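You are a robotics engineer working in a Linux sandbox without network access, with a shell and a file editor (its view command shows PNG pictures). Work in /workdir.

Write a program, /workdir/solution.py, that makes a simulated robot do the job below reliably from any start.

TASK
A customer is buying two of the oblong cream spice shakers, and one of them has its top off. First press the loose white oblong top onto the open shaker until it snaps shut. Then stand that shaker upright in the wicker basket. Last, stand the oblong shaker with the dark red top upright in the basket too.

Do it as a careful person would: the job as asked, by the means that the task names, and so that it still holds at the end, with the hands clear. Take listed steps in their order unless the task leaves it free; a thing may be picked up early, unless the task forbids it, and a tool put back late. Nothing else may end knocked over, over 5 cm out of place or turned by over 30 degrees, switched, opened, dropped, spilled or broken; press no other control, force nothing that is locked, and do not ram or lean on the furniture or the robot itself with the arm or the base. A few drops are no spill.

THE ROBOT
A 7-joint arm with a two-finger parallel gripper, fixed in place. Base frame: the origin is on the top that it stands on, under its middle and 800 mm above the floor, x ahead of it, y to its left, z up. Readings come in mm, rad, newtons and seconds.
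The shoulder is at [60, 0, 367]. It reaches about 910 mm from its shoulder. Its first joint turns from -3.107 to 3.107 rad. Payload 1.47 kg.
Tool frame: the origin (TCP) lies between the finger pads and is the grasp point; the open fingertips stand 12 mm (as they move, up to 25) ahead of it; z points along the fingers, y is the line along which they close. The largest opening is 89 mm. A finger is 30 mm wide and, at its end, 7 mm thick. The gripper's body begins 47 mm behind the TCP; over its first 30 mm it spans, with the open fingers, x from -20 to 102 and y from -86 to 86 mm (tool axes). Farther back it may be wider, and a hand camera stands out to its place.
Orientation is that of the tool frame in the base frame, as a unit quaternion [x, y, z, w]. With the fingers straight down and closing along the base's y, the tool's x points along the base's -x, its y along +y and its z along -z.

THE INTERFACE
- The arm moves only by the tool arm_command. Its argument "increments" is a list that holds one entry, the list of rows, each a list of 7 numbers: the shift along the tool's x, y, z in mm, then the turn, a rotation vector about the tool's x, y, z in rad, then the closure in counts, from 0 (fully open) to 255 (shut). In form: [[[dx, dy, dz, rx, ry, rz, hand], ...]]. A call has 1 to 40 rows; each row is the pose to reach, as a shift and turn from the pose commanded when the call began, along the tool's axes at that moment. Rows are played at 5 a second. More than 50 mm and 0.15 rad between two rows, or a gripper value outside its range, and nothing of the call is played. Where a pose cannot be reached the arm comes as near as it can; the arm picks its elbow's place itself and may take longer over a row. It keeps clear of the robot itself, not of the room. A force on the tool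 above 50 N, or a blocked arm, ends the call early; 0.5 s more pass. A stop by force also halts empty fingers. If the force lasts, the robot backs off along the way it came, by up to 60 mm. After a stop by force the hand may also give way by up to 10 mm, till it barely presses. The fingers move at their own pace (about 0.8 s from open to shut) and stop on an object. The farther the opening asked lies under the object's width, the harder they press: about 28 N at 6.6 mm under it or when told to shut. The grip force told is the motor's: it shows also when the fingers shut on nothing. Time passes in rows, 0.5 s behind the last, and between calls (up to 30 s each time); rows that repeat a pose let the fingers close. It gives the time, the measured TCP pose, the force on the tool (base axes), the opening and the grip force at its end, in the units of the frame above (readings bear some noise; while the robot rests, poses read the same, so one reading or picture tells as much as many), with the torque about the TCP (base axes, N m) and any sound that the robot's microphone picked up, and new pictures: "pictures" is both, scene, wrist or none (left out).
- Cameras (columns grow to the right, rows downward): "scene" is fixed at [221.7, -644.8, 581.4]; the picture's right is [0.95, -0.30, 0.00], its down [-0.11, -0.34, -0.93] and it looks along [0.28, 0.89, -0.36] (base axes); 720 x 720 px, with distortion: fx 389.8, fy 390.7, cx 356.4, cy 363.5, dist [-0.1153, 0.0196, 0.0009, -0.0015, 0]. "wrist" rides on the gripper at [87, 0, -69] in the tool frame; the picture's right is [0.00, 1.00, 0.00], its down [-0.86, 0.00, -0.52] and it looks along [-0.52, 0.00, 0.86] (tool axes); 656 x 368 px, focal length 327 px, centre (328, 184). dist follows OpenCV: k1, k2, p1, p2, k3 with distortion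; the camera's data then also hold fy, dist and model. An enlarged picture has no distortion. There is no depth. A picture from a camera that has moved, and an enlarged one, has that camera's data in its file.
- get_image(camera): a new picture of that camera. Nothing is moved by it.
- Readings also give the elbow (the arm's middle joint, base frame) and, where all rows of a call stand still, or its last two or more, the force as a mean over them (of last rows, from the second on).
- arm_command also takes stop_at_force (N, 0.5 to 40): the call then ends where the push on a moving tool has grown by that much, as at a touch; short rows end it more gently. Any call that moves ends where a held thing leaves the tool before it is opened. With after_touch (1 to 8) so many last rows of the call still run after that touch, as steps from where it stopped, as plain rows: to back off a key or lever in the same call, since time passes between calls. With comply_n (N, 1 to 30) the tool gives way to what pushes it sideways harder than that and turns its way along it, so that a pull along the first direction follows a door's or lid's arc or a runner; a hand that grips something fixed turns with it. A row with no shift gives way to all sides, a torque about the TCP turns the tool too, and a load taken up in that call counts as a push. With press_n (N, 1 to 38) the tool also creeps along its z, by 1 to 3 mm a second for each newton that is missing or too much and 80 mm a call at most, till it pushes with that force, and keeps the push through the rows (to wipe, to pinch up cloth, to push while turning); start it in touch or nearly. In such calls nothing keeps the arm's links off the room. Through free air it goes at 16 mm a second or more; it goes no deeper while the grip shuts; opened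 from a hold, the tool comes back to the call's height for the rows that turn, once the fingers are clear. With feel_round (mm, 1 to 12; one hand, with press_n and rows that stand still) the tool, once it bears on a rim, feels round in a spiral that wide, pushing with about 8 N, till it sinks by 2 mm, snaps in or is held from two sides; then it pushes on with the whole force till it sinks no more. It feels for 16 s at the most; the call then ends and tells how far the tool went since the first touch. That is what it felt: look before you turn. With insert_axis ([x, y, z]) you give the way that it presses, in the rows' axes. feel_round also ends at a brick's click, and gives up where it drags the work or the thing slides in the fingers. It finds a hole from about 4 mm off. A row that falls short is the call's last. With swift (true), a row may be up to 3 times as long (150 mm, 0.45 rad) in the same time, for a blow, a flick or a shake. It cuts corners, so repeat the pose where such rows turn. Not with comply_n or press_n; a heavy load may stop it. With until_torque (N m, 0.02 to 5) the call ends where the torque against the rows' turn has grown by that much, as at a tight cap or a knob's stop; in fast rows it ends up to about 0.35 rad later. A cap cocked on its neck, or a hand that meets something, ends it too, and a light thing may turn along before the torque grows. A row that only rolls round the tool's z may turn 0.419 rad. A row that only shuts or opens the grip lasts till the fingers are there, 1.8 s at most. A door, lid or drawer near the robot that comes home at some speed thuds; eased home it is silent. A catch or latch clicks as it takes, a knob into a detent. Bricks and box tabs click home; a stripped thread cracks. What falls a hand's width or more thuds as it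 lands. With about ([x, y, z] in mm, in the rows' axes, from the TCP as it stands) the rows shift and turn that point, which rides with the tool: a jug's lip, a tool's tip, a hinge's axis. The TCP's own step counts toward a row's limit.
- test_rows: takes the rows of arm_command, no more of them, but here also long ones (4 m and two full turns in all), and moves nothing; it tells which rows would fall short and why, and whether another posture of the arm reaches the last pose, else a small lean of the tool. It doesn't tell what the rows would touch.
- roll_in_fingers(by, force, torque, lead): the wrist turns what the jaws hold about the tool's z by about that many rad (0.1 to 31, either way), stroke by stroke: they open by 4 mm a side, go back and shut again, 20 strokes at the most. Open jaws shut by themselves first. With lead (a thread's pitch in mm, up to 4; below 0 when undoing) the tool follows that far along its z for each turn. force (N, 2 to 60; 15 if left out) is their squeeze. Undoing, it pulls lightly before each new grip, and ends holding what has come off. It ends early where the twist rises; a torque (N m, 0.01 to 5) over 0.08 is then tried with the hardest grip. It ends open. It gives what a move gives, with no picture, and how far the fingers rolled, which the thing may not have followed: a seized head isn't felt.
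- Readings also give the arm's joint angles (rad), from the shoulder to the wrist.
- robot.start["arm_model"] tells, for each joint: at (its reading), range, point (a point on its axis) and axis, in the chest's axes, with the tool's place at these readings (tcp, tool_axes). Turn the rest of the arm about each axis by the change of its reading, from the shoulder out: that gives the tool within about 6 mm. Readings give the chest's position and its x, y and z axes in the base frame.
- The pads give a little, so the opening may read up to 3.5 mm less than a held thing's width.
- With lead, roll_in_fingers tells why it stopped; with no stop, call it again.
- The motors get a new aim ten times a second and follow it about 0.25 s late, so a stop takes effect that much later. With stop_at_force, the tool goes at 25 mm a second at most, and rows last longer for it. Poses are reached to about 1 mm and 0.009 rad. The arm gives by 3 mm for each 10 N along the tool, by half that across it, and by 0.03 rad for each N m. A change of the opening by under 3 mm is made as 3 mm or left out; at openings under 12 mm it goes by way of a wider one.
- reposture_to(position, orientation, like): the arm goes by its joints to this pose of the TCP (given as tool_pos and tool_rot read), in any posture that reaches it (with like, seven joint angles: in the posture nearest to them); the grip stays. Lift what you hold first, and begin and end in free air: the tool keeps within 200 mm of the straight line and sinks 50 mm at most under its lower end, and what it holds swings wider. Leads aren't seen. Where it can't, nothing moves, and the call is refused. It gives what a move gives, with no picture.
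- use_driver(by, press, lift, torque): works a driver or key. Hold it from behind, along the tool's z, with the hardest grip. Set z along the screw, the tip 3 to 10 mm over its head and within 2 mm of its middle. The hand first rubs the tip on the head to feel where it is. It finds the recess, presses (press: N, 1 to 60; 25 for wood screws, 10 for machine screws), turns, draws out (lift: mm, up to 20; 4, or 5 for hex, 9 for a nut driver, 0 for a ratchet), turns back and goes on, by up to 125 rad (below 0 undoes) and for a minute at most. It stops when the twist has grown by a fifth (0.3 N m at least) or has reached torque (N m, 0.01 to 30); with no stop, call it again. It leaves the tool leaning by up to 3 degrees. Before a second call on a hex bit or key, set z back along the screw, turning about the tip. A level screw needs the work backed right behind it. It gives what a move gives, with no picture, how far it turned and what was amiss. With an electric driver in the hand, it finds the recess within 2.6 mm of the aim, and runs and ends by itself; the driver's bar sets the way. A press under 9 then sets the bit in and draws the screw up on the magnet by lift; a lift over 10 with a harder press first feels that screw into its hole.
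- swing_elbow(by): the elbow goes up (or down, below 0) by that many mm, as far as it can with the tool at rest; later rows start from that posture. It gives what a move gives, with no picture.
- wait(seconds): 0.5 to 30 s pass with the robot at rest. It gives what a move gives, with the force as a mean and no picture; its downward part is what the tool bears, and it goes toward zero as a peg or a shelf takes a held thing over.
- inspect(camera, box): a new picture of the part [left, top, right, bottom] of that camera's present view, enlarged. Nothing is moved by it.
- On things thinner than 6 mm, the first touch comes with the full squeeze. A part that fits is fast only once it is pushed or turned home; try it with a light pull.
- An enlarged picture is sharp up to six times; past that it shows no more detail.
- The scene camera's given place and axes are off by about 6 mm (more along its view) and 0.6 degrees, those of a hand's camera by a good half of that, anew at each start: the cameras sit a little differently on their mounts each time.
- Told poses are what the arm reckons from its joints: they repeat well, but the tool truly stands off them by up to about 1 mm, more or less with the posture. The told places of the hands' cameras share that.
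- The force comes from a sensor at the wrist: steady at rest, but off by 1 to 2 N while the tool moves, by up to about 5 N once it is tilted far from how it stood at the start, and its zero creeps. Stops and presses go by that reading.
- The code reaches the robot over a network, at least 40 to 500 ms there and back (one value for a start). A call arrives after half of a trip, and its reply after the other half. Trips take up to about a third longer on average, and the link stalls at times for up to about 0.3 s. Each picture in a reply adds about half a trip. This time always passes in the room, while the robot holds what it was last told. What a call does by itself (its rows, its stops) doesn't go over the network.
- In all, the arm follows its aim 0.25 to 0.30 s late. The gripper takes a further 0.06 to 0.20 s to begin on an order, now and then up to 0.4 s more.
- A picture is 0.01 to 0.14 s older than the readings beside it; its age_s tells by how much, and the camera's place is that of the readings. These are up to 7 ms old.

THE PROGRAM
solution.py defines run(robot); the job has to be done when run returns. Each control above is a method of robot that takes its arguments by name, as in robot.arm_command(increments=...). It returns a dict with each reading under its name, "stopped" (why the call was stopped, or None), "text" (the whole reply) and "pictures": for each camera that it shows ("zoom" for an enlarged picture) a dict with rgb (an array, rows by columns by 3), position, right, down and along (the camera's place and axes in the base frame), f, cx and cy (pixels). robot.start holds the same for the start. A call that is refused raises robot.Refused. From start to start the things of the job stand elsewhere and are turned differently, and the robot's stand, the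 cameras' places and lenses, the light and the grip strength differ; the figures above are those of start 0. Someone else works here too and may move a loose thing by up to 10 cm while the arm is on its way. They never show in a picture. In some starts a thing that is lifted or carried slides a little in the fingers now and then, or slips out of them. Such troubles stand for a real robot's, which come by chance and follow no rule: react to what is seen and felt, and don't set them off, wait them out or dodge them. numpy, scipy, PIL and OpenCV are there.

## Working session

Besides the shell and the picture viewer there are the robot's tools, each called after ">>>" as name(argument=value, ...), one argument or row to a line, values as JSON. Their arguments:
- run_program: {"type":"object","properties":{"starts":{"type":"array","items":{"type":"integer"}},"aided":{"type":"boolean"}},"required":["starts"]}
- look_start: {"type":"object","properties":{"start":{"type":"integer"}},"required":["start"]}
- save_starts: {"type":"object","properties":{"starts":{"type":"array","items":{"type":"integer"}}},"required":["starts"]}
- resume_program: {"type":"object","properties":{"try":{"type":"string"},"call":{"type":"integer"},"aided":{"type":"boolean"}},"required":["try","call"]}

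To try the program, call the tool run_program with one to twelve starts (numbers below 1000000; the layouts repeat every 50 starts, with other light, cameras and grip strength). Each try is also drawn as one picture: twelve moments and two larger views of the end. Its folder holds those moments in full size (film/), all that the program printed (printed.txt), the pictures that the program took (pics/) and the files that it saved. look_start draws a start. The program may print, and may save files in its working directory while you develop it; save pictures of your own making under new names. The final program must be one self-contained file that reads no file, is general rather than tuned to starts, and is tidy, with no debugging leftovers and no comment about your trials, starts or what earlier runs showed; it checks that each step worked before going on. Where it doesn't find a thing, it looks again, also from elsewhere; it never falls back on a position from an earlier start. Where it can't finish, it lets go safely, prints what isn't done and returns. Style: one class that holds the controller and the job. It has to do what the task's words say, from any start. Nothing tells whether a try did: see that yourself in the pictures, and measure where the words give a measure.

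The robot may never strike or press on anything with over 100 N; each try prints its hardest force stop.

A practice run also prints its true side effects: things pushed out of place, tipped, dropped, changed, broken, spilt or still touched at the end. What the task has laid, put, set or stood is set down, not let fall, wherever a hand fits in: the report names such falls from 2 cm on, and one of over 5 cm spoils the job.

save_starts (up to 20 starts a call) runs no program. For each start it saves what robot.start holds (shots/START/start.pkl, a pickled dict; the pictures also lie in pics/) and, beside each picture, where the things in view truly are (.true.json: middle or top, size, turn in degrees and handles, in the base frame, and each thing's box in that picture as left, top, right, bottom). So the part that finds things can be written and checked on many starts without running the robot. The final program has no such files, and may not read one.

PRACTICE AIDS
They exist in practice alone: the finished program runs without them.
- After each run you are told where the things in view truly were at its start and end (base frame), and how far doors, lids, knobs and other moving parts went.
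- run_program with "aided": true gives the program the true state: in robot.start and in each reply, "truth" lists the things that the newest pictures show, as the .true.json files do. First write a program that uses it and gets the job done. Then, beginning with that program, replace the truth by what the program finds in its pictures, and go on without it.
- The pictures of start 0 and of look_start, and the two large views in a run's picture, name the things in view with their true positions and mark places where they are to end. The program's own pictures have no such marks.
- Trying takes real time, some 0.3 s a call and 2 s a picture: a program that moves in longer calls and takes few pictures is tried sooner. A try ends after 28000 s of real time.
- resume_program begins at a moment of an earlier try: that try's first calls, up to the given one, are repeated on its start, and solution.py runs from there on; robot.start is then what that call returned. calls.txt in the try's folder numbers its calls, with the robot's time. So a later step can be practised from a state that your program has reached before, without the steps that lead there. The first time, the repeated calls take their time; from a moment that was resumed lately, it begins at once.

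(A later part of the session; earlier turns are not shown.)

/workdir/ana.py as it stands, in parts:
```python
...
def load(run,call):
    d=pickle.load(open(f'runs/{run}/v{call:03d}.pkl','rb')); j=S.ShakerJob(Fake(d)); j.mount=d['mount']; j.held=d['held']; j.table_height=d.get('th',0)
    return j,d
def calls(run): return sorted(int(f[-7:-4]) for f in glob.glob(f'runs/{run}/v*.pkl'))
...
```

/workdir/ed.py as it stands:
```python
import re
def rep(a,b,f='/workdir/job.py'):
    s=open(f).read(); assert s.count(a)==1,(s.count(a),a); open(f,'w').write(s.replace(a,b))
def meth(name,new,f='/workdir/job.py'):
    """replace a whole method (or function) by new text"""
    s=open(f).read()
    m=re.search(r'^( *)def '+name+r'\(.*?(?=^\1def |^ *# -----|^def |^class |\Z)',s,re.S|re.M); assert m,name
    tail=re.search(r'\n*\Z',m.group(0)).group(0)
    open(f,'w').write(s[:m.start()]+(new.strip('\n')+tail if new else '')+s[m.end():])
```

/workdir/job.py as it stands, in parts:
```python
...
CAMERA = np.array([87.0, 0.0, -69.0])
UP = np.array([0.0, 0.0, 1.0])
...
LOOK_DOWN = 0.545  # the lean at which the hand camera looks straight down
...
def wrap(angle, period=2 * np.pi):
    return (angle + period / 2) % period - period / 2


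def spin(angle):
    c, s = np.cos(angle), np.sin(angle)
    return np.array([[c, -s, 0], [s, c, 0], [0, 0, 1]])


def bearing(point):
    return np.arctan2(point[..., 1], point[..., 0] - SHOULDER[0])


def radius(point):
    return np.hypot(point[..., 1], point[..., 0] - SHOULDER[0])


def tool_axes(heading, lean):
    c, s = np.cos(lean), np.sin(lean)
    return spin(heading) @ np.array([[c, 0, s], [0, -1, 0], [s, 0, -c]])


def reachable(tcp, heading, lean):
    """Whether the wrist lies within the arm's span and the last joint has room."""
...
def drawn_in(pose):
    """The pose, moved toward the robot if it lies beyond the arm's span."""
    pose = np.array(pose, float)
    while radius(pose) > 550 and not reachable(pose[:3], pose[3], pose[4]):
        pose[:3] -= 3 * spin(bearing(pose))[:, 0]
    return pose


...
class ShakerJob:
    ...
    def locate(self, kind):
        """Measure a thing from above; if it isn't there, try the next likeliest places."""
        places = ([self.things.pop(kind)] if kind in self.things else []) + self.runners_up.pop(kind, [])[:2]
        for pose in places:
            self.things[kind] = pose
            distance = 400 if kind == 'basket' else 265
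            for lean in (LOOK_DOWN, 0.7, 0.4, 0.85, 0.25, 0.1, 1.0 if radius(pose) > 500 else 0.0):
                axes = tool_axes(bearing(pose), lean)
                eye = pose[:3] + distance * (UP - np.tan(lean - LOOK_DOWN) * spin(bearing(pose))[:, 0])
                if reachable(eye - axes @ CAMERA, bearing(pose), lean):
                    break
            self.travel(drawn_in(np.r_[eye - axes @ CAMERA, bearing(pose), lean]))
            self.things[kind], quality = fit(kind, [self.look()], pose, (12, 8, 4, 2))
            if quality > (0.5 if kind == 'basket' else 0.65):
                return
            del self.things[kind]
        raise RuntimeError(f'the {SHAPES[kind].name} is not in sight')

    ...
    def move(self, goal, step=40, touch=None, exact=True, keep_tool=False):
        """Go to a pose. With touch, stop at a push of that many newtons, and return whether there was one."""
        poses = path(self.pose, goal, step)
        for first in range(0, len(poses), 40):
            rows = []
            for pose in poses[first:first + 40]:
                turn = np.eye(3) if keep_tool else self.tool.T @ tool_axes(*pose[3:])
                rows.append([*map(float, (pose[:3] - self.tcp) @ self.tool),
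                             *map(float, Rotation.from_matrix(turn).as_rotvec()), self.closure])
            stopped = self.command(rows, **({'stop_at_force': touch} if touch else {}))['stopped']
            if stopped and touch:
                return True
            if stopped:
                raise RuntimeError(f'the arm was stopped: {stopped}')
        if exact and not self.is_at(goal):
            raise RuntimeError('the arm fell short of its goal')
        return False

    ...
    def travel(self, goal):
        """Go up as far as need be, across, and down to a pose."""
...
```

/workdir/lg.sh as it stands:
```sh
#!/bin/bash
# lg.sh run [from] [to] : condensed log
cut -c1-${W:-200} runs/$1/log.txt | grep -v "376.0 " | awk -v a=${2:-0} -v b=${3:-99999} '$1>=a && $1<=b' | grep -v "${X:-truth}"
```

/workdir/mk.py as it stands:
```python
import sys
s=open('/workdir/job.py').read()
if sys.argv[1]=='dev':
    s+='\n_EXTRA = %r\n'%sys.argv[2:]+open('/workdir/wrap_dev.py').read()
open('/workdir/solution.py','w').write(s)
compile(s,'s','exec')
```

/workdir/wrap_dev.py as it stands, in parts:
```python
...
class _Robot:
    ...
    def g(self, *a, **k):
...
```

```bash
cd /workdir && cp job.py job_v1.py; python3 sm.py 017 | cut -c1-230; n=$(grep -m1 "near the robot" runs/017_start55/log.txt | awk '{print $1}'); X=zzzz W=170 ./lg.sh 017_start55 $((n-12)) $((n+1)) | grep -v truth; X=zzzz W=210 ./lg.sh 017_start59 26 38 | grep -v "^.*!! "
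```

```text
017_start28 >open >top th0.44 th0.14 aim(q.99,.47) s+0.2 p+0.2 snap30 | lowq [(0.47, 'top', '83'), (0.69, 'basket', '127'), (0.76, 'basket', '156')]
017_start50 >open >top th0.40 th0.41 aim(q.98,.68) s+0.3 p-0.2 snap30 UNW | lowq [(0.5, 'basket', '152'), (0.62, 'basket', '124'), (0.68, 'top', '81')]
017_start52 >top th1.20 th1.29 !61:the open shaker is not where i th1.12 aim(q.99,.82) s+0.3 p-0.2 snap30 UNW | lowq [(0.08, 'open', '61'), (0.8, 'basket', '138'), (0.81, 'basket', '164')]
017_start54 >open >top th0.50 th0.53 aim(q.99,.98) s+0.4 p-0.1 snap22 UNW | lowq [(0.75, 'basket', '123'), (0.78, 'basket', '107'), (0.79, 'basket', '140')]
017_start55 >open >top th0.14 th0.49 aim(q.99,.98) s+0.5 p-0.1 snap30 STOP130 !130:the arm was stopped: stopped i STOP130 STOP130 STOP130 | lowq [(0.67, 'basket', '116'), (0.78, 'basket', '103'), (0.79, 'basket', '125')]
017_start57 >open >top th-0.21 th-0.03 aim(q.99,.93) s+0.2 p-0.1 snap22 UNW | lowq [(0.79, 'basket', '151'), (0.82, 'basket', '110'), (0.83, 'basket', '138')]
017_start58 >top th-0.58 th-0.32 aim(q.97,.98) s+0.4 p-0.1 snap22 | lowq [(0.7, 'basket', '102'), (0.75, 'basket', '134'), (0.83, 'basket', '143')]
017_start59 >open !38:missed the open shaker') >open >top th0.58 th0.29 aim(q.97,.96) s-0.1 p-0.1 snap30 | lowq [(0.78, 'basket', '170'), (0.78, 'basket', '176'), (0.79, 'basket', '147')]
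 118  214.8     *  {'stop_at_force': 3} tcp [495.1, -19.2, 77.9] F [-0.2, 0.2, 0.8] w 47.3 stopped in row 10: the force on the tool changed by as much as was asked; the c
 122  220.7   locate basket
 122  220.7     travel [413.8 -12.3 295.9 -0.03 0.55]
 125  227.2     fit basket [452.4 -13.7 0.00 -0.14] -> [452.6 -13.3 0.00 -0.13] -7.4deg q=0.79
 125  227.2   locate white
 125  227.2     travel [455.4 -17.8 167.9 -0.04 0.55]
 128  231.2     fit white [494.0 -19.5 7.0 1.43] -> [494.9 -19.7 7.0 1.43] 82.1deg q=0.98
 128  231.2 stand_in_basket red
 128  231.2   locate basket
 128  231.2     travel [414.0 -12.0 295.9 -0.03 0.55]
 130  234.7       *   tcp [439.2, -15.2, 296.3] F [0.0, 0.5, 0.1] w 88.9 stopped in row 2: the arm was blocked (arm near the robot's body); the commanded pose is n
 130  234.7     !! travel RuntimeError("the arm was stopped: stopped in row 2: the arm was blocked (arm near the robot's body); the commanded pose is now the measured one
 130  234.7   !! locate RuntimeError("the arm was stopped: stopped in row 2: the arm was blocked (arm near the robot's body); the commanded pose is now the measured one")
 130  234.7 !! stand_in_basket RuntimeError("the arm was stopped: stopped in row 2: the arm was blocked (arm near the robot's body); the commanded pose is now the measure
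 130  234.7 let_go
 130  234.7 survey
  26   49.6       truth SH=[770.0, -130.0, 30.0] -165.0deg; BK=[500.0, 0.0, 41.0] 0.0deg; TOP=[840.0, 20.0, 8.0] -90.0deg
  26   49.6     fit open [770.4 -129.9 0.00 0.26] -> [770.2 -130.2 0.00 0.26] 14.9deg q=0.99
  26   49.6   shaker_may_stay
  26   49.6    = shaker_may_stay False 
  26   49.6   bring_near open
  26   49.6     pick open
  26   49.6       travel [766.9 -131.1 136.9 0.26 0.04]
  29   53.9         truth SH=[770.0, -130.0, 30.0] -165.0deg; BK=[500.0, 0.0, 41.0] 0.0deg; TOP=[840.0, 20.0, 8.0] -90.0deg
  29   53.9       fit open [770.2 -130.2 0.00 0.26] -> [770.2 -130.1 0.00 0.26] 14.8deg q=0.99
  32   58.9       *  {'stop_at_force': 6} tcp [770.4, -129.6, 62.3] F [0.1, 0.1, 0.1] w 62.8 
  38   66.4 let_go
```

```bash
cd /workdir && grep -m3 -A0 "truth SH" <(awk '$1>38' runs/017_start59/log.txt) | cut -c1-110; sed -n 30,39p runs/017_start59/calls.txt | tr '\n' ';'; echo; X=zzzz W=250 ./lg.sh 017_start59 57 80 | grep "= pick\|fit open"; python3 - <<'EOF'
from ana import *
np.set_printoptions(suppress=True,linewidth=200,precision=2)
for run in ('017_start55',):
    for c in calls(run):
        if 100<c<136:
            j,d=load(run,c); print(run,c,j.pose,np.array(d['q']))
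EOF
grep " q \[" runs/017*/log.txt | awk '{$2="";print}' | cut -c6-100 | head -14
```

```text
  43   74.2     truth SH=[812.0, -97.0, 30.0] -166.0deg; BK=[500.0, 0.0, 41.0] 0.0deg
--
  45   77.3     truth SH=[812.0, -97.0, 30.0] -166.0deg; BK=[500.0, 0.0, 41.0] 0.0deg
--
  47   80.5     truth SH=[812.0, -97.0, 30.0] -166.0deg; BK=[500.0, 0.0, 41.0] 0.0deg; RED=[270.0, 20.0, 59.0]
30 55.6 s arm_command;31 56.9 s arm_command;32 58.9 s arm_command;33 59.8 s arm_command;34 60.6 s arm_command;35 61.4 s arm_command;36 63.3 s arm_command;37 64.9 s arm_command;38 66.4 s arm_command;39 67.8 s arm_command;
  64  115.8     fit open [812.1 -95.3 0.00 0.24] -> [812.0 -96.3 0.00 0.24] 14.0deg q=0.99
  67  121.2       fit open [812.0 -96.3 0.00 0.24] -> [811.8 -96.6 0.00 0.24] 13.7deg q=0.98
  75  131.2      = pick {kind=open, pose=[811.4 -96.5 61.9 0.24 0.22], lean=0.22, width=39.20, room=13.07, opening=63.20, offset=[-13.2 -0.51 60.8], yaw=0, square=False, cost=0.36} 
017_start55 103 [413.3  -10.9  296.81  -0.04   0.55] [-0.08 -0.73  0.07  2.97  0.1   0.36 -0.07]
017_start55 106 [717.8   74.8  161.41   0.12   0.55] [ 0.06  0.62  0.04  1.93 -0.17  0.04  0.14]
017_start55 109 [751.9   78.9  145.21   0.78  -0.  ] [-0.04  1.05  0.29  0.99 -0.28  1.13 -0.55]
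017_start55 116 [495.1  -21.   171.31   1.43   0.  ] [-0.55  0.17  0.49  2.36 -0.13  0.64 -1.39]
017_start55 125 [414.2  -12.   295.41  -0.04   0.54] [-0.31 -0.74  0.38  2.94  0.56  0.41 -0.37]
017_start55 128 [455.4  -17.4  168.41  -0.05   0.55] [ 0.69  0.02 -0.75  2.92 -0.06 -0.34  0.05]
017_start55 133 [ 361.6  -109.8   375.51   -0.35    0.54] [-0.33 -1.02 -0.02  2.86 -0.03  0.76  0.02]
017_start55 135 [ 557.3  -182.    377.41   -0.35    0.55] [-0.3  -0.16 -0.05  2.29 -0.01  0.46  0.01]
017_start28/log.txt:  223.2 q [0.65 -0.47 -0.84 2.66 -0.88 0.36 0.64]
017_start50/log.txt:  256.2 q [0.73 -0.73 -0.95 3.08 -0.89 0.77 -0.91]
017_start50/log.txt:  270.2 q [1.78 -0.21 -1.80 2.48 -0.34 0.63 0.28]
017_start52/log.txt:  263.6 q [0.96 0.48 -1.03 2.17 0.59 0.79 0.83]
017_start52/log.txt:  282.6 q [0.89 -0.84 -0.98 2.72 -1.22 0.70 0.85]
017_start52/log.txt:  287.4 q [1.61 -0.51 -1.83 2.54 -1.90 0.32 1.46]
017_start54/log.txt:  190.7 q [-1.00 0.51 1.04 2.16 -0.62 0.81 -1.11]
017_start54/log.txt:  208.6 q [-2.74 0.54 2.64 2.80 -0.63 0.33 0.45]
017_start54/log.txt:  247.7 q [0.84 0.05 -0.84 2.50 0.07 0.61 -1.59]
017_start57/log.txt:  248.1 q [0.06 -0.91 -1.11 3.09 -1.07 0.93 1.57]
017_start57/log.txt:  261.7 q [1.78 -0.91 -1.89 1.94 -0.99 1.11 0.10]
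017_start59/log.txt:  322.4 q [0.89 0.06 -0.88 2.51 0.07 0.60 1.50]
017_start59/log.txt:  340.8 q [0.86 -0.76 -0.92 2.74 -1.13 0.60 0.81]
017_start59/log.txt:  344.6 q [1.12 -0.43 -1.42 2.79 -2.05 0.24 1.60]
```

```bash
cd /workdir && python3 - <<'EOF'
from ed import *
rep("""            for lean in (LOOK_DOWN, 0.7, 0.4, 0.85, 0.25, 0.1, 1.0 if radius(pose) > 500 else 0.0):
                axes = tool_axes(bearing(pose), lean)
                eye = pose[:3] + distance * (UP - np.tan(lean - LOOK_DOWN) * spin(bearing(pose))[:, 0])
                if reachable(eye - axes @ CAMERA, bearing(pose), lean):
                    break
            self.travel(drawn_in(np.r_[eye - axes @ CAMERA, bearing(pose), lean]))
""","""            for lean in LOOK_DOWN + np.arange(5) * (0.13 if radius(pose) > 600 else -0.13):
                axes = tool_axes(bearing(pose), lean)
                eye = pose[:3] + distance * (UP - np.tan(lean - LOOK_DOWN) * spin(bearing(pose))[:, 0])
                tcp = eye - axes @ CAMERA
                if reachable(tcp, bearing(pose), lean) and radius(tcp - 247 * axes[:, 2]) > 310:
                    break
            self.travel(drawn_in(np.r_[tcp, bearing(pose), lean]))
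""")
rep("""            if stopped and touch:
                return True
            if stopped:
""","""            if stopped and touch:
                return True
            if stopped and "robot's body" in stopped:
                break
            if stopped:
""")
EOF
cat > slip.py <<'EOF'
from ana import *
N={'top':'paprika-labeled shaker top','white':'paprika-labeled shaker top','red':'pepper-labeled shaker top','open':'paprika-labeled shaker'}
for run in sorted(glob.glob('runs/%s_*'%sys.argv[1])):
    run=run[5:]; o=[]
    for c in calls(run)[9:]:
        j,d=load(run,c); g=j.held
        if not g or not d['truth']: continue
        t=[t for t in d['truth'] if t['name']==N[g.kind]]
        if not t: continue
        t=t[0]; z=t['foot_top_z'][0]-(51 if g.kind in('white','red') else 0)
        e=(np.r_[t['centre'][:2],z]-j.tcp)@j.tool-g.offset
        o.append('%s(%.0f,%.0f,%.0f;%.0f,t%d)'%(g.kind[0],*e,np.degrees(S.wrap(np.radians(t['yaw'])-j.pose[3]-g.yaw,np.pi)),t['tilt']))
    print(run,*o[:5])
EOF
python3 slip.py '01[67]'; python3 mk.py dev
```

```text
016_start1 t(-0,0,1;-0,t0) w(-1,0,-1;-0,t0) r(0,1,-0;-0,t0)
016_start13 t(1,-0,0;-0,t0) w(-2,-1,0;0,t1) r(-1,-0,0;0,t0)
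016_start24 t(-0,-0,1;0,t0) w(0,-1,0;-0,t0) r(0,-1,1;-0,t0) r(-0,-1,0;-0,t0) r(0,0,0;0,t0)
016_start27 t(-0,-1,0;0,t0) w(1,1,1;0,t1) r(-2,0,0;0,t0)
016_start28 t(-2,-0,1;0,t0) t(-1,-1,0;0,t0) t(-3,-0,1;0,t0) t(-1,-0,0;0,t0) t(-2,0,0;1,t0)
016_start30 t(3,-0,1;0,t1) w(1,0,3;0,t0) r(3,-2,1;0,t1)
017_start28 t(-1,-1,0;-0,t0) w(-1,-1,-0;0,t0) r(-2,0,-0;-0,t0)
017_start50 t(-0,-1,1;-0,t0) w(-1,1,-0;0,t0) r(-1,1,-0;0,t0)
017_start52 t(-1,-0,0;0,t0) t(-1,-1,-0;0,t0) w(-1,-0,-1;1,t0) r(0,-0,1;0,t0)
017_start54 t(-0,-0,-0;0,t0) w(-0,-0,-0;-0,t0) r(-1,-0,1;-1,t0)
017_start55 t(-1,1,0;-1,t0) w(-1,1,-0;-0,t0) r(-1,0,1;-1,t1)
017_start57 t(-1,1,-0;-0,t1) w(-2,0,1;0,t1) r(0,1,1;-1,t0)
017_start58 t(-1,1,1;-0,t0) w(-1,1,1;-0,t1) r(-0,0,1;0,t0)
017_start59 t(1,0,-0;1,t0) w(0,-0,0;1,t0) r(1,0,1;-0,t0)
```

>>> run_program(
  starts=[60,61,62,64,66,67,68,69,70,71],
  aided=true,
)

```text
start 60: the program ran to its end; ended at 341 s after 187 calls; force stops 0; side effects: none; picture: runs/018_start60/film.png
truly, at the start (base frame, mm): paprika-labeled shaker middle [682.0, 27.0, 30.0], turned 58.0 degrees; wicker basket middle [461.0, -10.0, 41.0], turned 5.0 degrees; pepper-labeled shaker middle [270.0, 20.0, 30.0], turned -90.0 degrees; spray bottle middle [320.0, 350.0, 135.0], turned -80.0 degrees; rubber stamp middle [460.0, 270.0, 39.0], turned 0.0 degrees; marker cap middle [449.0, 339.0, 10.0], turned 8.0 degrees; marker pen middle [442.0, 390.0, 9.0], turned 8.0 degrees; sponge middle [360.0, 180.0, 16.0]; coin middle [455.0, 160.0, 1.0], turned -20.0 degrees; coin middle [500.0, 160.0, 1.0], turned -90.0 degrees; scale power switch middle [598.0, 164.0, 22.0], slid to 0.0 (shut 0.0, open 8.0); cash box key middle [630.0, 457.0, 37.0], turned to 0.0 degrees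 (shut 0.0, open 90.0); kitchen scale middle [665.0, 250.0, 9.0], turned 0.0 degrees; cash box lid middle [630.0, 547.0, 76.0], turned to -0.0 degrees (shut 0.0, open 105.0); paper bag middle [250.0, 570.0, 98.0]; ink pad middle [190.0, 310.0, 7.0], turned -90.0 degrees
truly, at the end (base frame, mm): paprika-labeled shaker middle [500.0, -6.0, 37.0], turned -86.0 degrees; wicker basket middle [461.0, -10.0, 41.0], turned 5.0 degrees; pepper-labeled shaker middle [417.0, -14.0, 37.0], turned 95.0 degrees; pepper-labeled shaker flap middle [415.0, 10.0, 72.0], turned to -0.0 degrees (shut 0.0, open 120.0); pepper-labeled shaker top middle [417.0, -14.0, 66.0], turned 95.0 degrees; paprika-labeled shaker flap middle [502.0, -25.0, 72.0], turned to -0.0 degrees (shut 0.0, open 120.0); paprika-labeled shaker top middle [500.0, -6.0, 66.0], turned -84.0 degrees; coin middle [455.0, 160.0, 1.0], turned -20.0 degrees; coin middle [500.0, 160.0, 1.0], turned -90.0 degrees; sponge middle [360.0, 180.0, 16.0]; rubber stamp middle [460.0, 270.0, 39.0], turned 0.0 degrees; kitchen scale middle [665.0, 250.0, 9.0], turned 0.0 degrees; spray bottle middle [320.0, 350.0, 135.0], turned -80.0 degrees
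truly, parts that move: scale power switch slides from 0 (shut) to 8 (open) mm: 0 at the start, 0 to 0 on the way, 0 at the end; cash box key turns from 0 (shut) to 90 (open) degrees: 0 at the start, 0 to 0 on the way, 0 at the end; cash box lid turns from 0 (shut) to 105 (open) degrees: -0 at the start, -0 to -0 on the way, -0 at the end; pepper-labeled shaker flap turns from 0 (shut) to 120 (open) degrees: -0 at the start, -0 to -0 on the way, -0 at the end; paprika-labeled shaker flap turns from 0 (shut) to 120 (open) degrees: -0 at the start, -0 to -0 on the way, -0 at the end; salt-labeled shaker flap turns from 0 (shut) to 120 (open) degrees: -0 at the start, -0 to -0 on the way, -0 at the end; kitchen scale tare button slides from 0 (shut) to 2 (open) mm: -0 at the start, -0 to -0 on the way, -0 at the end; dial turns from 0 (shut) to 355 (open) degrees: 0 at the start, 0 to 0 on the way, 0 at the end
Trouble: the white top slipped out of the fingers
Done.
calls 187 time 340.7

start 61: the program ran to its end; ended at 328 s after 190 calls; force stops 0; side effects: none; picture: runs/018_start61/film.png
truly, at the start (base frame, mm): paprika-labeled shaker middle [823.0, -102.0, 30.0], turned -66.0 degrees; wicker basket middle [547.0, -36.0, 41.0], turned -99.0 degrees; pepper-labeled shaker middle [270.0, 20.0, 30.0], turned -90.0 degrees; spray bottle trigger middle [314.0, 386.0, 225.0], turned to -0.0 degrees (shut 0.0, open 20.0); spray bottle middle [320.0, 350.0, 135.0], turned -80.0 degrees; rubber stamp middle [460.0, 270.0, 39.0], turned 0.0 degrees; sponge middle [360.0, 180.0, 16.0]; coin middle [455.0, 160.0, 1.0], turned -20.0 degrees; coin middle [500.0, 160.0, 1.0], turned -90.0 degrees; marker cap middle [449.0, 339.0, 10.0], turned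 8.0 degrees; scale power switch middle [598.0, 164.0, 22.0], slid to 0.0 (shut 0.0, open 8.0); pepper-labeled shaker top middle [270.0, 20.0, 59.0], turned -90.0 degrees; marker pen middle [442.0, 390.0, 9.0], turned 8.0 degrees; pepper-labeled shaker flap middle [270.0, -4.0, 65.0], turned to -0.0 degrees (shut 0.0, open 120.0); kitchen scale middle [665.0, 250.0, 9.0], turned 0.0 degrees; kitchen scale tare button middle [720.0, 164.0, 19.0], slid to -0.0 (shut 0.0, open 2.0)
truly, at the end (base frame, mm): paprika-labeled shaker middle [539.0, -78.0, 37.0], turned -8.0 degrees; wicker basket middle [547.0, -36.0, 41.0], turned -99.0 degrees; pepper-labeled shaker middle [551.0, 5.0, 37.0], turned 172.0 degrees; pepper-labeled shaker flap middle [528.0, 8.0, 72.0], turned to -0.0 degrees (shut 0.0, open 120.0); pepper-labeled shaker top middle [551.0, 5.0, 66.0], turned 172.0 degrees; paprika-labeled shaker flap middle [521.0, -76.0, 72.0], turned to -0.0 degrees (shut 0.0, open 120.0); paprika-labeled shaker top middle [539.0, -78.0, 66.0], turned 172.0 degrees; coin middle [500.0, 160.0, 1.0], turned -90.0 degrees; scale power switch middle [598.0, 164.0, 22.0], slid to 0.0 (shut 0.0, open 8.0); coin middle [455.0, 160.0, 1.0], turned -20.0 degrees; sponge middle [360.0, 180.0, 16.0]; kitchen scale tare button middle [720.0, 164.0, 19.0], slid to -0.0 (shut 0.0, open 2.0); rubber stamp middle [460.0, 270.0, 39.0], turned 0.0 degrees; kitchen scale middle [665.0, 250.0, 9.0], turned 0.0 degrees; marker cap middle [449.0, 339.0, 10.0], turned 8.0 degrees; spray bottle middle [320.0, 350.0, 135.0], turned -80.0 degrees
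truly, parts that move: spray bottle trigger turns from 0 (shut) to 20 (open) degrees: -0 at the start, -0 to -0 on the way, -0 at the end; scale power switch slides from 0 (shut) to 8 (open) mm: 0 at the start, 0 to 0 on the way, 0 at the end; pepper-labeled shaker flap turns from 0 (shut) to 120 (open) degrees: -0 at the start, -0 to -0 on the way, -0 at the end; kitchen scale tare button slides from 0 (shut) to 2 (open) mm: -0 at the start, -0 to -0 on the way, -0 at the end; paprika-labeled shaker flap turns from 0 (shut) to 120 (open) degrees: -0 at the start, -0 to -0 on the way, -0 at the end; salt-labeled shaker flap turns from 0 (shut) to 120 (open) degrees: -0 at the start, -0 to -0 on the way, -0 at the end; cash box key turns from 0 (shut) to 90 (open) degrees: 0 at the start, 0 to 0 on the way, 0 at the end; dial turns from 0 (shut) to 355 (open) degrees: 0 at the start, 0 to 0 on the way, 0 at the end
Trouble: it found no way there; nothing moved
Done.
calls 190 time 328.1

start 62: the program ran to its end; ended at 273 s after 166 calls; force stops 0; side effects: none; picture: runs/018_start62/film.png
truly, at the start (base frame, mm): paprika-labeled shaker middle [858.0, -92.0, 30.0], turned 52.0 degrees; wicker basket middle [431.0, -34.0, 41.0], turned -95.0 degrees; pepper-labeled shaker middle [270.0, 20.0, 30.0], turned -90.0 degrees; pepper-labeled shaker flap middle [270.0, -4.0, 65.0], turned to -0.0 degrees (shut 0.0, open 120.0); pepper-labeled shaker top middle [270.0, 20.0, 59.0], turned -90.0 degrees
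truly, at the end (base frame, mm): paprika-labeled shaker middle [424.0, -76.0, 37.0], turned -6.0 degrees; wicker basket middle [431.0, -34.0, 41.0], turned -95.0 degrees; pepper-labeled shaker middle [435.0, 7.0, 37.0], turned -7.0 degrees; pepper-labeled shaker flap middle [459.0, 5.0, 72.0], turned to -0.0 degrees (shut 0.0, open 120.0); pepper-labeled shaker top middle [435.0, 7.0, 66.0], turned -7.0 degrees; paprika-labeled shaker flap middle [406.0, -74.0, 72.0], turned to -0.0 degrees (shut 0.0, open 120.0); paprika-labeled shaker top middle [424.0, -76.0, 66.0], turned 173.0 degrees; coin middle [455.0, 160.0, 1.0], turned -20.0 degrees; coin middle [500.0, 160.0, 1.0], turned -90.0 degrees; sponge middle [360.0, 180.0, 16.0]; scale power switch middle [598.0, 164.0, 22.0], slid to 0.0 (shut 0.0, open 8.0); rubber stamp middle [460.0, 270.0, 39.0], turned 0.0 degrees; kitchen scale tare button middle [720.0, 164.0, 19.0], slid to -0.0 (shut 0.0, open 2.0); spray bottle middle [320.0, 350.0, 135.0], turned -80.0 degrees; kitchen scale middle [665.0, 250.0, 9.0], turned 0.0 degrees; marker cap middle [449.0, 339.0, 10.0], turned 8.0 degrees
truly, parts that move: pepper-labeled shaker flap turns from 0 (shut) to 120 (open) degrees: -0 at the start, -0 to -0 on the way, -0 at the end; scale power switch slides from 0 (shut) to 8 (open) mm: 0 at the start, 0 to 0 on the way, 0 at the end; spray bottle trigger turns from 0 (shut) to 20 (open) degrees: -0 at the start, -0 to -0 on the way, -0 at the end; paprika-labeled shaker flap turns from 0 (shut) to 120 (open) degrees: -0 at the start, -0 to -0 on the way, -0 at the end; salt-labeled shaker flap turns from 0 (shut) to 120 (open) degrees: -0 at the start, -0 to -0 on the way, -0 at the end; kitchen scale tare button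 slides from 0 (shut) to 2 (open) mm: -0 at the start, -0 to -0 on the way, -0 at the end; cash box key turns from 0 (shut) to 90 (open) degrees: 0 at the start, 0 to 0 on the way, 0 at the end; dial turns from 0 (shut) to 355 (open) degrees: 0 at the start, 0 to 0 on the way, 0 at the end
Done.
calls 166 time 272.9

start 64: the program ran to its end; ended at 858 s after 534 calls; force stops 0; side effects: none; picture: runs/018_start64/film.png
truly, at the start (base frame, mm): paprika-labeled shaker middle [785.0, -119.0, 30.0], turned -70.0 degrees; wicker basket middle [500.0, 0.0, 41.0], turned 0.0 degrees; pepper-labeled shaker middle [270.0, 20.0, 30.0], turned -90.0 degrees
truly, at the end (base frame, mm): paprika-labeled shaker middle [728.0, -84.0, 30.0], turned -73.0 degrees; wicker basket middle [500.0, 0.0, 41.0], turned 0.0 degrees; pepper-labeled shaker middle [270.0, 20.0, 30.0], turned -90.0 degrees; paprika-labeled shaker top middle [750.0, 3.0, 8.0], turned -77.0 degrees; paprika-labeled shaker flap middle [754.0, -15.0, 1.0], turned to -0.0 degrees (shut 0.0, open 120.0); kitchen scale tare button middle [720.0, 164.0, 19.0], slid to -0.0 (shut 0.0, open 2.0); salt-labeled shaker flap middle [916.0, 170.0, 65.0], turned to -0.0 degrees (shut 0.0, open 120.0); kitchen scale middle [665.0, 250.0, 9.0], turned 0.0 degrees; salt-labeled shaker top middle [915.0, 190.0, 59.0], turned -86.0 degrees; salt-labeled shaker middle [915.0, 190.0, 30.0], turned -86.0 degrees; rubber stamp middle [460.0, 270.0, 39.0], turned 0.0 degrees; dial middle [820.0, 390.0, 48.0], turned to 0.0 degrees (shut 0.0, open 355.0); sponge middle [360.0, 180.0, 16.0]; kitchen timer middle [820.0, 390.0, 17.0], turned 0.0 degrees; serving bowl middle [1065.0, 210.0,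 30.0], turned -90.0 degrees
truly, parts that move: pepper-labeled shaker flap turns from 0 (shut) to 120 (open) degrees: -0 at the start, -0 to -0 on the way, -0 at the end; spray bottle trigger turns from 0 (shut) to 20 (open) degrees: -0 at the start, -0 to -0 on the way, -0 at the end; paprika-labeled shaker flap turns from 0 (shut) to 120 (open) degrees: -0 at the start, -0 to 0.3 on the way, -0 at the end; salt-labeled shaker flap turns from 0 (shut) to 120 (open) degrees: -0 at the start, -0 to -0 on the way, -0 at the end; kitchen scale tare button slides from 0 (shut) to 2 (open) mm: -0 at the start, -0 to -0 on the way, -0 at the end; scale power switch slides from 0 (shut) to 8 (open) mm: 0 at the start, 0 to 0 on the way, 0 at the end; cash box key turns from 0 (shut) to 90 (open) degrees: 0 at the start, 0 to 0 on the way, 0 at the end; dial turns from 0 (shut) to 355 (open) degrees: 0 at the start, 0 to 0 on the way, 0 at the end
Trouble: missed the open shaker
Trouble: the top does not sink onto the rim
Trouble: the white top slipped out of the fingers
Trouble: the top does not sink onto the rim
Trouble: the top does not sink onto the rim
Trouble: the top did not snap shut
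Not done: press the white top onto the open shaker; stand the white-topped shaker in the basket; stand the red-topped shaker in the basket
calls 534 time 858.2

start 66: the program ran to its end; ended at 240 s after 143 calls; force stops 0; side effects: none; picture: runs/018_start66/film.png
truly, at the start (base frame, mm): paprika-labeled shaker middle [716.0, -98.0, 30.0], turned 91.0 degrees; wicker basket middle [500.0, 0.0, 41.0], turned 0.0 degrees; pepper-labeled shaker middle [270.0, 20.0, 30.0], turned -90.0 degrees; pepper-labeled shaker flap middle [270.0, -4.0, 65.0], turned to -0.0 degrees (shut 0.0, open 120.0); pepper-labeled shaker top middle [270.0, 20.0, 59.0], turned -90.0 degrees; sponge middle [360.0, 180.0, 16.0]; coin middle [455.0, 160.0, 1.0], turned -20.0 degrees; coin middle [500.0, 160.0, 1.0], turned -90.0 degrees; scale power switch middle [598.0, 164.0, 22.0], slid to 0.0 (shut 0.0, open 8.0)
truly, at the end (base frame, mm): paprika-labeled shaker middle [541.0, 0.0, 37.0], turned 90.0 degrees; wicker basket middle [500.0, 0.0, 41.0], turned 0.0 degrees; pepper-labeled shaker middle [457.0, -2.0, 37.0], turned 90.0 degrees; pepper-labeled shaker flap middle [457.0, 22.0, 72.0], turned to -0.0 degrees (shut 0.0, open 120.0); pepper-labeled shaker top middle [457.0, -2.0, 66.0], turned 90.0 degrees; paprika-labeled shaker flap middle [541.0, 19.0, 72.0], turned to -0.0 degrees (shut 0.0, open 120.0); paprika-labeled shaker top middle [541.0, 0.0, 66.0], turned 90.0 degrees; coin middle [455.0, 160.0, 1.0], turned -20.0 degrees; coin middle [500.0, 160.0, 1.0], turned -90.0 degrees; sponge middle [360.0, 180.0, 16.0]; scale power switch middle [598.0, 164.0, 22.0], slid to 0.0 (shut 0.0, open 8.0); rubber stamp middle [460.0, 270.0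, 39.0], turned 0.0 degrees; kitchen scale middle [665.0, 250.0, 9.0], turned 0.0 degrees; marker cap middle [449.0, 339.0, 10.0], turned 8.0 degrees; spray bottle middle [320.0, 350.0, 135.0], turned -80.0 degrees; spray bottle trigger middle [314.0, 386.0, 225.0], turned to -0.0 degrees (shut 0.0, open 20.0)
truly, parts that move: pepper-labeled shaker flap turns from 0 (shut) to 120 (open) degrees: -0 at the start, -0 to -0 on the way, -0 at the end; scale power switch slides from 0 (shut) to 8 (open) mm: 0 at the start, 0 to 0 on the way, 0 at the end; paprika-labeled shaker flap turns from 0 (shut) to 120 (open) degrees: -0 at the start, -0 to -0 on the way, -0 at the end; salt-labeled shaker flap turns from 0 (shut) to 120 (open) degrees: -0 at the start, -0 to -0 on the way, -0 at the end; kitchen scale tare button slides from 0 (shut) to 2 (open) mm: -0 at the start, -0 to -0 on the way, -0 at the end; cash box key turns from 0 (shut) to 90 (open) degrees: 0 at the start, 0 to 0 on the way, 0 at the end; dial turns from 0 (shut) to 355 (open) degrees: 0 at the start, 0 to 0 on the way, 0 at the end; cash box lid turns from 0 (shut) to 105 (open) degrees: -0 at the start, -0 to -0 on the way, -0 at the end
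Done.
calls 143 time 239.9

start 67: the program ran to its end; ended at 241 s after 141 calls; force stops 0; side effects: none; picture: runs/018_start67/film.png
truly, at the start (base frame, mm): paprika-labeled shaker middle [759.0, -74.0, 30.0], turned -124.0 degrees; wicker basket middle [500.0, 0.0, 41.0], turned 0.0 degrees; pepper-labeled shaker middle [270.0, 20.0, 30.0], turned -90.0 degrees; coin middle [455.0, 160.0, 1.0], turned -20.0 degrees; sponge middle [360.0, 180.0, 16.0]; coin middle [500.0, 160.0, 1.0], turned -90.0 degrees; rubber stamp middle [460.0, 270.0, 39.0], turned 0.0 degrees; scale power switch middle [598.0, 164.0, 22.0], slid to 0.0 (shut 0.0, open 8.0); pepper-labeled shaker top middle [270.0, 20.0, 59.0], turned -90.0 degrees; spray bottle middle [320.0, 350.0, 135.0], turned -80.0 degrees; pepper-labeled shaker flap middle [270.0, -4.0, 65.0], turned to -0.0 degrees (shut 0.0, open 120.0); marker cap middle [449.0, 339.0, 10.0], turned 8.0 degrees; kitchen scale middle [665.0, 250.0, 9.0], turned 0.0 degrees; kitchen scale tare button middle [720.0, 164.0, 19.0], slid to -0.0 (shut 0.0, open 2.0); marker pen middle [442.0, 390.0, 9.0], turned 8.0 degrees; ink pad middle [190.0, 310.0, 7.0], turned -90.0 degrees
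truly, at the end (base frame, mm): paprika-labeled shaker middle [539.0, 1.0, 37.0], turned 92.0 degrees; wicker basket middle [500.0, 0.0, 41.0], turned 0.0 degrees; pepper-labeled shaker middle [455.0, -1.0, 37.0], turned 91.0 degrees; pepper-labeled shaker flap middle [454.0, 22.0, 72.0], turned to -0.0 degrees (shut 0.0, open 120.0); pepper-labeled shaker top middle [455.0, -1.0, 66.0], turned 91.0 degrees; paprika-labeled shaker flap middle [539.0, 19.0, 72.0], turned to -0.0 degrees (shut 0.0, open 120.0); paprika-labeled shaker top middle [539.0, 1.0, 66.0], turned 91.0 degrees; coin middle [455.0, 160.0, 1.0], turned -20.0 degrees; coin middle [500.0, 160.0, 1.0], turned -90.0 degrees; sponge middle [360.0, 180.0, 16.0]; scale power switch middle [598.0, 164.0, 22.0], slid to 0.0 (shut 0.0, open 8.0); rubber stamp middle [460.0, 270.0, 39.0], turned 0.0 degrees; kitchen scale middle [665.0, 250.0, 9.0], turned 0.0 degrees; spray bottle middle [320.0, 350.0, 135.0], turned -80.0 degrees
truly, parts that move: scale power switch slides from 0 (shut) to 8 (open) mm: 0 at the start, 0 to 0 on the way, 0 at the end; pepper-labeled shaker flap turns from 0 (shut) to 120 (open) degrees: -0 at the start, -0 to -0 on the way, -0 at the end; kitchen scale tare button slides from 0 (shut) to 2 (open) mm: -0 at the start, -0 to -0 on the way, -0 at the end; paprika-labeled shaker flap turns from 0 (shut) to 120 (open) degrees: -0 at the start, -0 to -0 on the way, -0 at the end; salt-labeled shaker flap turns from 0 (shut) to 120 (open) degrees: -0 at the start, -0 to -0 on the way, -0 at the end; cash box key turns from 0 (shut) to 90 (open) degrees: 0 at the start, 0 to 0 on the way, 0 at the end; dial turns from 0 (shut) to 355 (open) degrees: 0 at the start, 0 to 0 on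 the way, 0 at the end; cash box lid turns from 0 (shut) to 105 (open) degrees: -0 at the start, -0 to -0 on the way, -0 at the end
Done.
calls 141 time 241.1

start 68: the program ran to its end; ended at 299 s after 181 calls; force stops 0; side effects: none; picture: runs/018_start68/film.png
truly, at the start (base frame, mm): paprika-labeled shaker middle [894.0, -77.0, 30.0], turned -63.0 degrees; wicker basket middle [486.0, -17.0, 41.0], turned 179.0 degrees; pepper-labeled shaker middle [270.0, 20.0, 30.0], turned -90.0 degrees; pepper-labeled shaker flap middle [270.0, -4.0, 65.0], turned to -0.0 degrees (shut 0.0, open 120.0); pepper-labeled shaker top middle [270.0, 20.0, 59.0], turned -90.0 degrees
truly, at the end (base frame, mm): paprika-labeled shaker middle [526.0, -16.0, 37.0], turned -92.0 degrees; wicker basket middle [486.0, -17.0, 41.0], turned 179.0 degrees; pepper-labeled shaker middle [443.0, -15.0, 37.0], turned 91.0 degrees; pepper-labeled shaker flap middle [442.0, 9.0, 72.0], turned to -0.0 degrees (shut 0.0, open 120.0); pepper-labeled shaker top middle [443.0, -15.0, 66.0], turned 91.0 degrees; paprika-labeled shaker flap middle [526.0, 2.0, 72.0], turned to -0.0 degrees (shut 0.0, open 120.0); paprika-labeled shaker top middle [526.0, -16.0, 66.0], turned 89.0 degrees; coin middle [455.0, 160.0, 1.0], turned -20.0 degrees; coin middle [500.0, 160.0, 1.0], turned -90.0 degrees; sponge middle [360.0, 180.0, 16.0]; rubber stamp middle [460.0, 270.0, 39.0], turned 0.0 degrees; kitchen scale tare button middle [720.0, 164.0, 19.0], slid to -0.0 (shut 0.0, open 2.0); kitchen scale middle [665.0, 250.0, 9.0], turned 0.0 degrees; spray bottle middle [320.0, 350.0, 135.0], turned -80.0 degrees; spray bottle trigger middle [314.0, 386.0, 225.0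], turned to -0.0 degrees (shut 0.0, open 20.0)
truly, parts that move: pepper-labeled shaker flap turns from 0 (shut) to 120 (open) degrees: -0 at the start, -0 to -0 on the way, -0 at the end; scale power switch slides from 0 (shut) to 8 (open) mm: 0 at the start, 0 to 0 on the way, 0 at the end; spray bottle trigger turns from 0 (shut) to 20 (open) degrees: -0 at the start, -0 to -0 on the way, -0 at the end; paprika-labeled shaker flap turns from 0 (shut) to 120 (open) degrees: -0 at the start, -0 to -0 on the way, -0 at the end; salt-labeled shaker flap turns from 0 (shut) to 120 (open) degrees: -0 at the start, -0 to -0 on the way, -0 at the end; kitchen scale tare button slides from 0 (shut) to 2 (open) mm: -0 at the start, -0 to -0 on the way, -0 at the end; cash box key turns from 0 (shut) to 90 (open) degrees: 0 at the start, 0 to 0 on the way, 0 at the end; dial turns from 0 (shut) to 355 (open) degrees: 0 at the start, 0 to 0 on the way, 0 at the end
Done.
calls 181 time 298.8

start 69: the program ran to its end; ended at 240 s after 146 calls; force stops 0; side effects: none; picture: runs/018_start69/film.png
truly, at the start (base frame, mm): paprika-labeled shaker middle [742.0, -29.0, 30.0], turned -130.0 degrees; wicker basket middle [503.0, -55.0, 41.0], turned -169.0 degrees; pepper-labeled shaker middle [270.0, 20.0, 30.0], turned -90.0 degrees; pepper-labeled shaker flap middle [270.0, -4.0, 65.0], turned to -0.0 degrees (shut 0.0, open 120.0)
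truly, at the end (base frame, mm): paprika-labeled shaker middle [544.0, -47.0, 37.0], turned 101.0 degrees; wicker basket middle [503.0, -55.0, 41.0], turned -169.0 degrees; pepper-labeled shaker middle [462.0, -64.0, 37.0], turned 101.0 degrees; pepper-labeled shaker flap middle [457.0, -41.0, 72.0], turned to -0.0 degrees (shut 0.0, open 120.0); pepper-labeled shaker top middle [462.0, -64.0, 66.0], turned 101.0 degrees; paprika-labeled shaker flap middle [540.0, -29.0, 72.0], turned to -0.0 degrees (shut 0.0, open 120.0); paprika-labeled shaker top middle [544.0, -47.0, 66.0], turned 101.0 degrees; coin middle [455.0, 160.0, 1.0], turned -20.0 degrees; coin middle [500.0, 160.0, 1.0], turned -90.0 degrees; scale power switch middle [598.0, 164.0, 22.0], slid to 0.0 (shut 0.0, open 8.0); sponge middle [360.0, 180.0, 16.0]; rubber stamp middle [460.0, 270.0, 39.0], turned 0.0 degrees; kitchen scale tare button middle [720.0, 164.0, 19.0], slid to -0.0 (shut 0.0, open 2.0); kitchen scale middle [665.0, 250.0, 9.0], turned 0.0 degrees; marker cap middle [449.0, 339.0, 10.0], turned 8.0 degrees
truly, parts that move: pepper-labeled shaker flap turns from 0 (shut) to 120 (open) degrees: -0 at the start, -0 to -0 on the way, -0 at the end; scale power switch slides from 0 (shut) to 8 (open) mm: 0 at the start, 0 to 0 on the way, 0 at the end; spray bottle trigger turns from 0 (shut) to 20 (open) degrees: -0 at the start, -0 to -0 on the way, -0 at the end; paprika-labeled shaker flap turns from 0 (shut) to 120 (open) degrees: -0 at the start, -0 to -0 on the way, -0 at the end; salt-labeled shaker flap turns from 0 (shut) to 120 (open) degrees: -0 at the start, -0 to -0 on the way, -0 at the end; kitchen scale tare button slides from 0 (shut) to 2 (open) mm: -0 at the start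, -0 to -0 on the way, -0 at the end; cash box key turns from 0 (shut) to 90 (open) degrees: 0 at the start, 0 to 0 on the way, 0 at the end; dial turns from 0 (shut) to 355 (open) degrees: 0 at the start, 0 to 0 on the way, 0 at the end
Done.
calls 146 time 239.8

start 70: the program ran to its end; ended at 282 s after 151 calls; force stops 0; side effects: none; picture: runs/018_start70/film.png
truly, at the start (base frame, mm): paprika-labeled shaker middle [660.0, -45.0, 30.0], turned 76.0 degrees; wicker basket middle [487.0, -42.0, 41.0], turned 78.0 degrees; pepper-labeled shaker middle [270.0, 20.0, 30.0], turned -90.0 degrees; spray bottle trigger middle [314.0, 386.0, 225.0], turned to -0.0 degrees (shut 0.0, open 20.0); spray bottle middle [320.0, 350.0, 135.0], turned -80.0 degrees; rubber stamp middle [460.0, 270.0, 39.0], turned 0.0 degrees; sponge middle [360.0, 180.0, 16.0]; coin middle [455.0, 160.0, 1.0], turned -20.0 degrees; coin middle [500.0, 160.0, 1.0], turned -90.0 degrees; pepper-labeled shaker top middle [270.0, 20.0, 59.0], turned -90.0 degrees; marker cap middle [449.0, 339.0, 10.0], turned 8.0 degrees; scale power switch middle [598.0, 164.0, 22.0], slid to 0.0 (shut 0.0, open 8.0); pepper-labeled shaker flap middle [270.0, -4.0, 65.0], turned to -0.0 degrees (shut 0.0, open 120.0); marker pen middle [442.0, 390.0, 9.0], turned 8.0 degrees; kitchen scale middle [665.0, 250.0, 9.0], turned 0.0 degrees; ink pad middle [190.0, 310.0, 7.0], turned -90.0 degrees
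truly, at the end (base frame, mm): paprika-labeled shaker middle [478.0, -84.0, 37.0], turned -12.0 degrees; wicker basket middle [487.0, -42.0, 41.0], turned 78.0 degrees; pepper-labeled shaker middle [493.0, -1.0, 37.0], turned 169.0 degrees; pepper-labeled shaker flap middle [470.0, 3.0, 72.0], turned to -0.0 degrees (shut 0.0, open 120.0); pepper-labeled shaker top middle [493.0, -1.0, 66.0], turned 169.0 degrees; paprika-labeled shaker flap middle [460.0, -80.0, 72.0], turned to -0.0 degrees (shut 0.0, open 120.0); paprika-labeled shaker top middle [478.0, -84.0, 66.0], turned 168.0 degrees; coin middle [455.0, 160.0, 1.0], turned -20.0 degrees; coin middle [500.0, 160.0, 1.0], turned -90.0 degrees; scale power switch middle [598.0, 164.0, 22.0], slid to 0.0 (shut 0.0, open 8.0); sponge middle [360.0, 180.0, 16.0]; rubber stamp middle [460.0, 270.0, 39.0], turned 0.0 degrees; kitchen scale tare button middle [720.0, 164.0, 19.0], slid to -0.0 (shut 0.0, open 2.0); kitchen scale middle [665.0, 250.0, 9.0], turned 0.0 degrees; marker cap middle [449.0, 339.0, 10.0], turned 8.0 degrees; spray bottle middle [320.0, 350.0, 135.0], turned -80.0 degrees
truly, parts that move: spray bottle trigger turns from 0 (shut) to 20 (open) degrees: -0 at the start, -0 to -0 on the way, -0 at the end; scale power switch slides from 0 (shut) to 8 (open) mm: 0 at the start, 0 to 0 on the way, 0 at the end; pepper-labeled shaker flap turns from 0 (shut) to 120 (open) degrees: -0 at the start, -0 to -0 on the way, -0 at the end; paprika-labeled shaker flap turns from 0 (shut) to 120 (open) degrees: -0 at the start, -0 to -0 on the way, -0 at the end; salt-labeled shaker flap turns from 0 (shut) to 120 (open) degrees: -0 at the start, -0 to -0 on the way, -0 at the end; kitchen scale tare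 button slides from 0 (shut) to 2 (open) mm: -0 at the start, -0 to -0 on the way, -0 at the end; cash box key turns from 0 (shut) to 90 (open) degrees: 0 at the start, 0 to 0 on the way, 0 at the end; dial turns from 0 (shut) to 355 (open) degrees: 0 at the start, 0 to 0 on the way, 0 at the end
Done.
calls 151 time 281.9

start 71: the program ran to its end; ended at 221 s after 145 calls; force stops 0; side effects: none; picture: runs/018_start71/film.png
truly, at the start (base frame, mm): paprika-labeled shaker middle [678.0, -123.0, 30.0], turned -139.0 degrees; wicker basket middle [459.0, -26.0, 41.0], turned -95.0 degrees; pepper-labeled shaker middle [270.0, 20.0, 30.0], turned -90.0 degrees; pepper-labeled shaker flap middle [270.0, -4.0, 65.0], turned to -0.0 degrees (shut 0.0, open 120.0); pepper-labeled shaker top middle [270.0, 20.0, 59.0], turned -90.0 degrees; coin middle [455.0, 160.0, 1.0], turned -20.0 degrees
truly, at the end (base frame, mm): paprika-labeled shaker middle [452.0, -67.0, 37.0], turned 173.0 degrees; wicker basket middle [459.0, -26.0, 41.0], turned -95.0 degrees; pepper-labeled shaker middle [465.0, 15.0, 37.0], turned 172.0 degrees; pepper-labeled shaker flap middle [441.0, 18.0, 72.0], turned to -0.0 degrees (shut 0.0, open 120.0); pepper-labeled shaker top middle [465.0, 15.0, 66.0], turned 172.0 degrees; paprika-labeled shaker flap middle [434.0, -65.0, 72.0], turned to -0.0 degrees (shut 0.0, open 120.0); paprika-labeled shaker top middle [452.0, -67.0, 66.0], turned 172.0 degrees; coin middle [455.0, 160.0, 1.0], turned -20.0 degrees; coin middle [500.0, 160.0, 1.0], turned -90.0 degrees; scale power switch middle [598.0, 164.0, 22.0], slid to 0.0 (shut 0.0, open 8.0); sponge middle [360.0, 180.0, 16.0]; rubber stamp middle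 [460.0, 270.0, 39.0], turned 0.0 degrees; kitchen scale middle [665.0, 250.0, 9.0], turned 0.0 degrees; spray bottle middle [320.0, 350.0, 135.0], turned -80.0 degrees
truly, parts that move: pepper-labeled shaker flap turns from 0 (shut) to 120 (open) degrees: -0 at the start, -0 to -0 on the way, -0 at the end; scale power switch slides from 0 (shut) to 8 (open) mm: 0 at the start, 0 to 0 on the way, 0 at the end; paprika-labeled shaker flap turns from 0 (shut) to 120 (open) degrees: -0 at the start, -0 to -0 on the way, -0 at the end; salt-labeled shaker flap turns from 0 (shut) to 120 (open) degrees: -0 at the start, -0 to -0 on the way, -0 at the end; kitchen scale tare button slides from 0 (shut) to 2 (open) mm: -0 at the start, -0 to -0 on the way, -0 at the end; cash box key turns from 0 (shut) to 90 (open) degrees: 0 at the start, 0 to 0 on the way, 0 at the end; dial turns from 0 (shut) to 355 (open) degrees: 0 at the start, 0 to 0 on the way, 0 at the end; cash box lid turns from 0 (shut) to 105 (open) degrees: -0 at the start, -0 to -0 on the way, -0 at the end
Done.
calls 145 time 221.2
```

```bash
cd /workdir; python3 sm.py 018 | cut -c1-230; python3 slip.py 018
```

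```text
018_start60 >top th-0.22 th-0.12 STOP57 !57:the white top slipped out of t STOP65 UNW th0.02 aim(q.99,.81) s+1.7 p-0.0 snap30 | lowq [(0.73, 'basket', '132'), (0.73, 'basket', '161'), (0.74, 'basket', '183')]
018_start61 >open >top th-0.12 th-0.18 aim(q.99,.58) s+0.2 p+0.2 snap30 UNW !162:it found no way there; nothing UNW | lowq [(0.58, 'top', '75'), (0.6, 'basket', '154'), (0.76, 'basket', '106')]
018_start62 >open >top th1.00 th0.70 aim(q.98,.99) s+0.3 p+0.2 snap22 UNW | lowq [(0.71, 'basket', '122'), (0.78, 'basket', '131'), (0.78, 'basket', '137')]
018_start64 >open !35:missed the open shaker') >top th0.40 th0.59 aim(q.99,.52) s+7.5 s+7.3 aim(q.99,.47) s+7.5 s+7.6 s+7.5 aim(q.99,.46) s+6.0 s+6.3 aim(q.99,.45) s+6.2 s+6.0 !168:the top does not sink onto the STOP170 !170:the w
018_start66 >top th0.28 th0.53 aim(q.99,.54) s+0.2 p-0.1 snap22 | lowq [(0.54, 'top', '60'), (0.76, 'basket', '116'), (0.77, 'basket', '110')]
018_start67 >top th0.02 th0.27 aim(q.99,.98) s-0.2 p-0.4 snap22 | lowq [(0.76, 'basket', '108'), (0.76, 'basket', '114'), (0.76, 'basket', '86')]
018_start68 >open >top th0.26 th0.36 aim(q.99,.57) s+7.1 s+0.4 p+0.1 snap30 UNW | lowq [(0.57, 'top', '84'), (0.78, 'basket', '122'), (0.79, 'basket', '147')]
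018_start69 >top th0.10 th-0.00 aim(q.99,.98) s+0.4 p+0.1 snap22 | lowq [(0.76, 'basket', '103'), (0.78, 'basket', '118'), (0.8, 'basket', '112')]
018_start70 >top th0.56 th0.34 aim(q.99,.96) s+0.5 p+0.2 snap22 | lowq [(0.49, 'basket', '138'), (0.57, 'basket', '110'), (0.78, 'basket', '125')]
018_start71 >top th0.08 th0.14 aim(q.98,.99) s+0.7 p-0.1 snap22 | lowq [(0.61, 'basket', '132'), (0.77, 'basket', '101'), (0.83, 'basket', '116')]
018_start60 t(-1,-1,1;3,t2) w(-1,-0,1;0,t1) r(-1,-0,1;-0,t1)
018_start61 t(-1,0,-0;0,t0) w(0,-1,-0;0,t0) r(-0,0,-0;0,t0)
018_start62 t(-1,0,0;-0,t0) w(-0,0,-1;-0,t1) r(-0,0,0;0,t0)
018_start64 t(0,-1,-1;4,t0) t(0,-1,-0;4,t1) t(0,-1,-2;4,t0) t(1,-1,-2;4,t0) t(2,-0,1;-0,t179)
018_start66 t(1,0,-0;-0,t0) w(0,-1,0;-0,t0) r(1,1,1;0,t0)
018_start67 t(-0,1,-0;4,t0) w(-1,-1,0;0,t0) r(-1,1,-0;-1,t0)
018_start68 t(-1,0,-0;1,t1) w(-1,-0,-0;-0,t0) r(-1,1,0;-0,t0)
018_start69 t(0,-0,0;0,t0) w(0,-0,-0;-0,t0) r(2,-1,0;1,t0)
018_start70 t(1,0,1;0,t1) w(0,0,0;0,t1) r(-0,-0,1;0,t0)
018_start71 t(-0,0,0;-0,t0) w(0,0,-0;-1,t0) r(1,0,0;0,t1)
```

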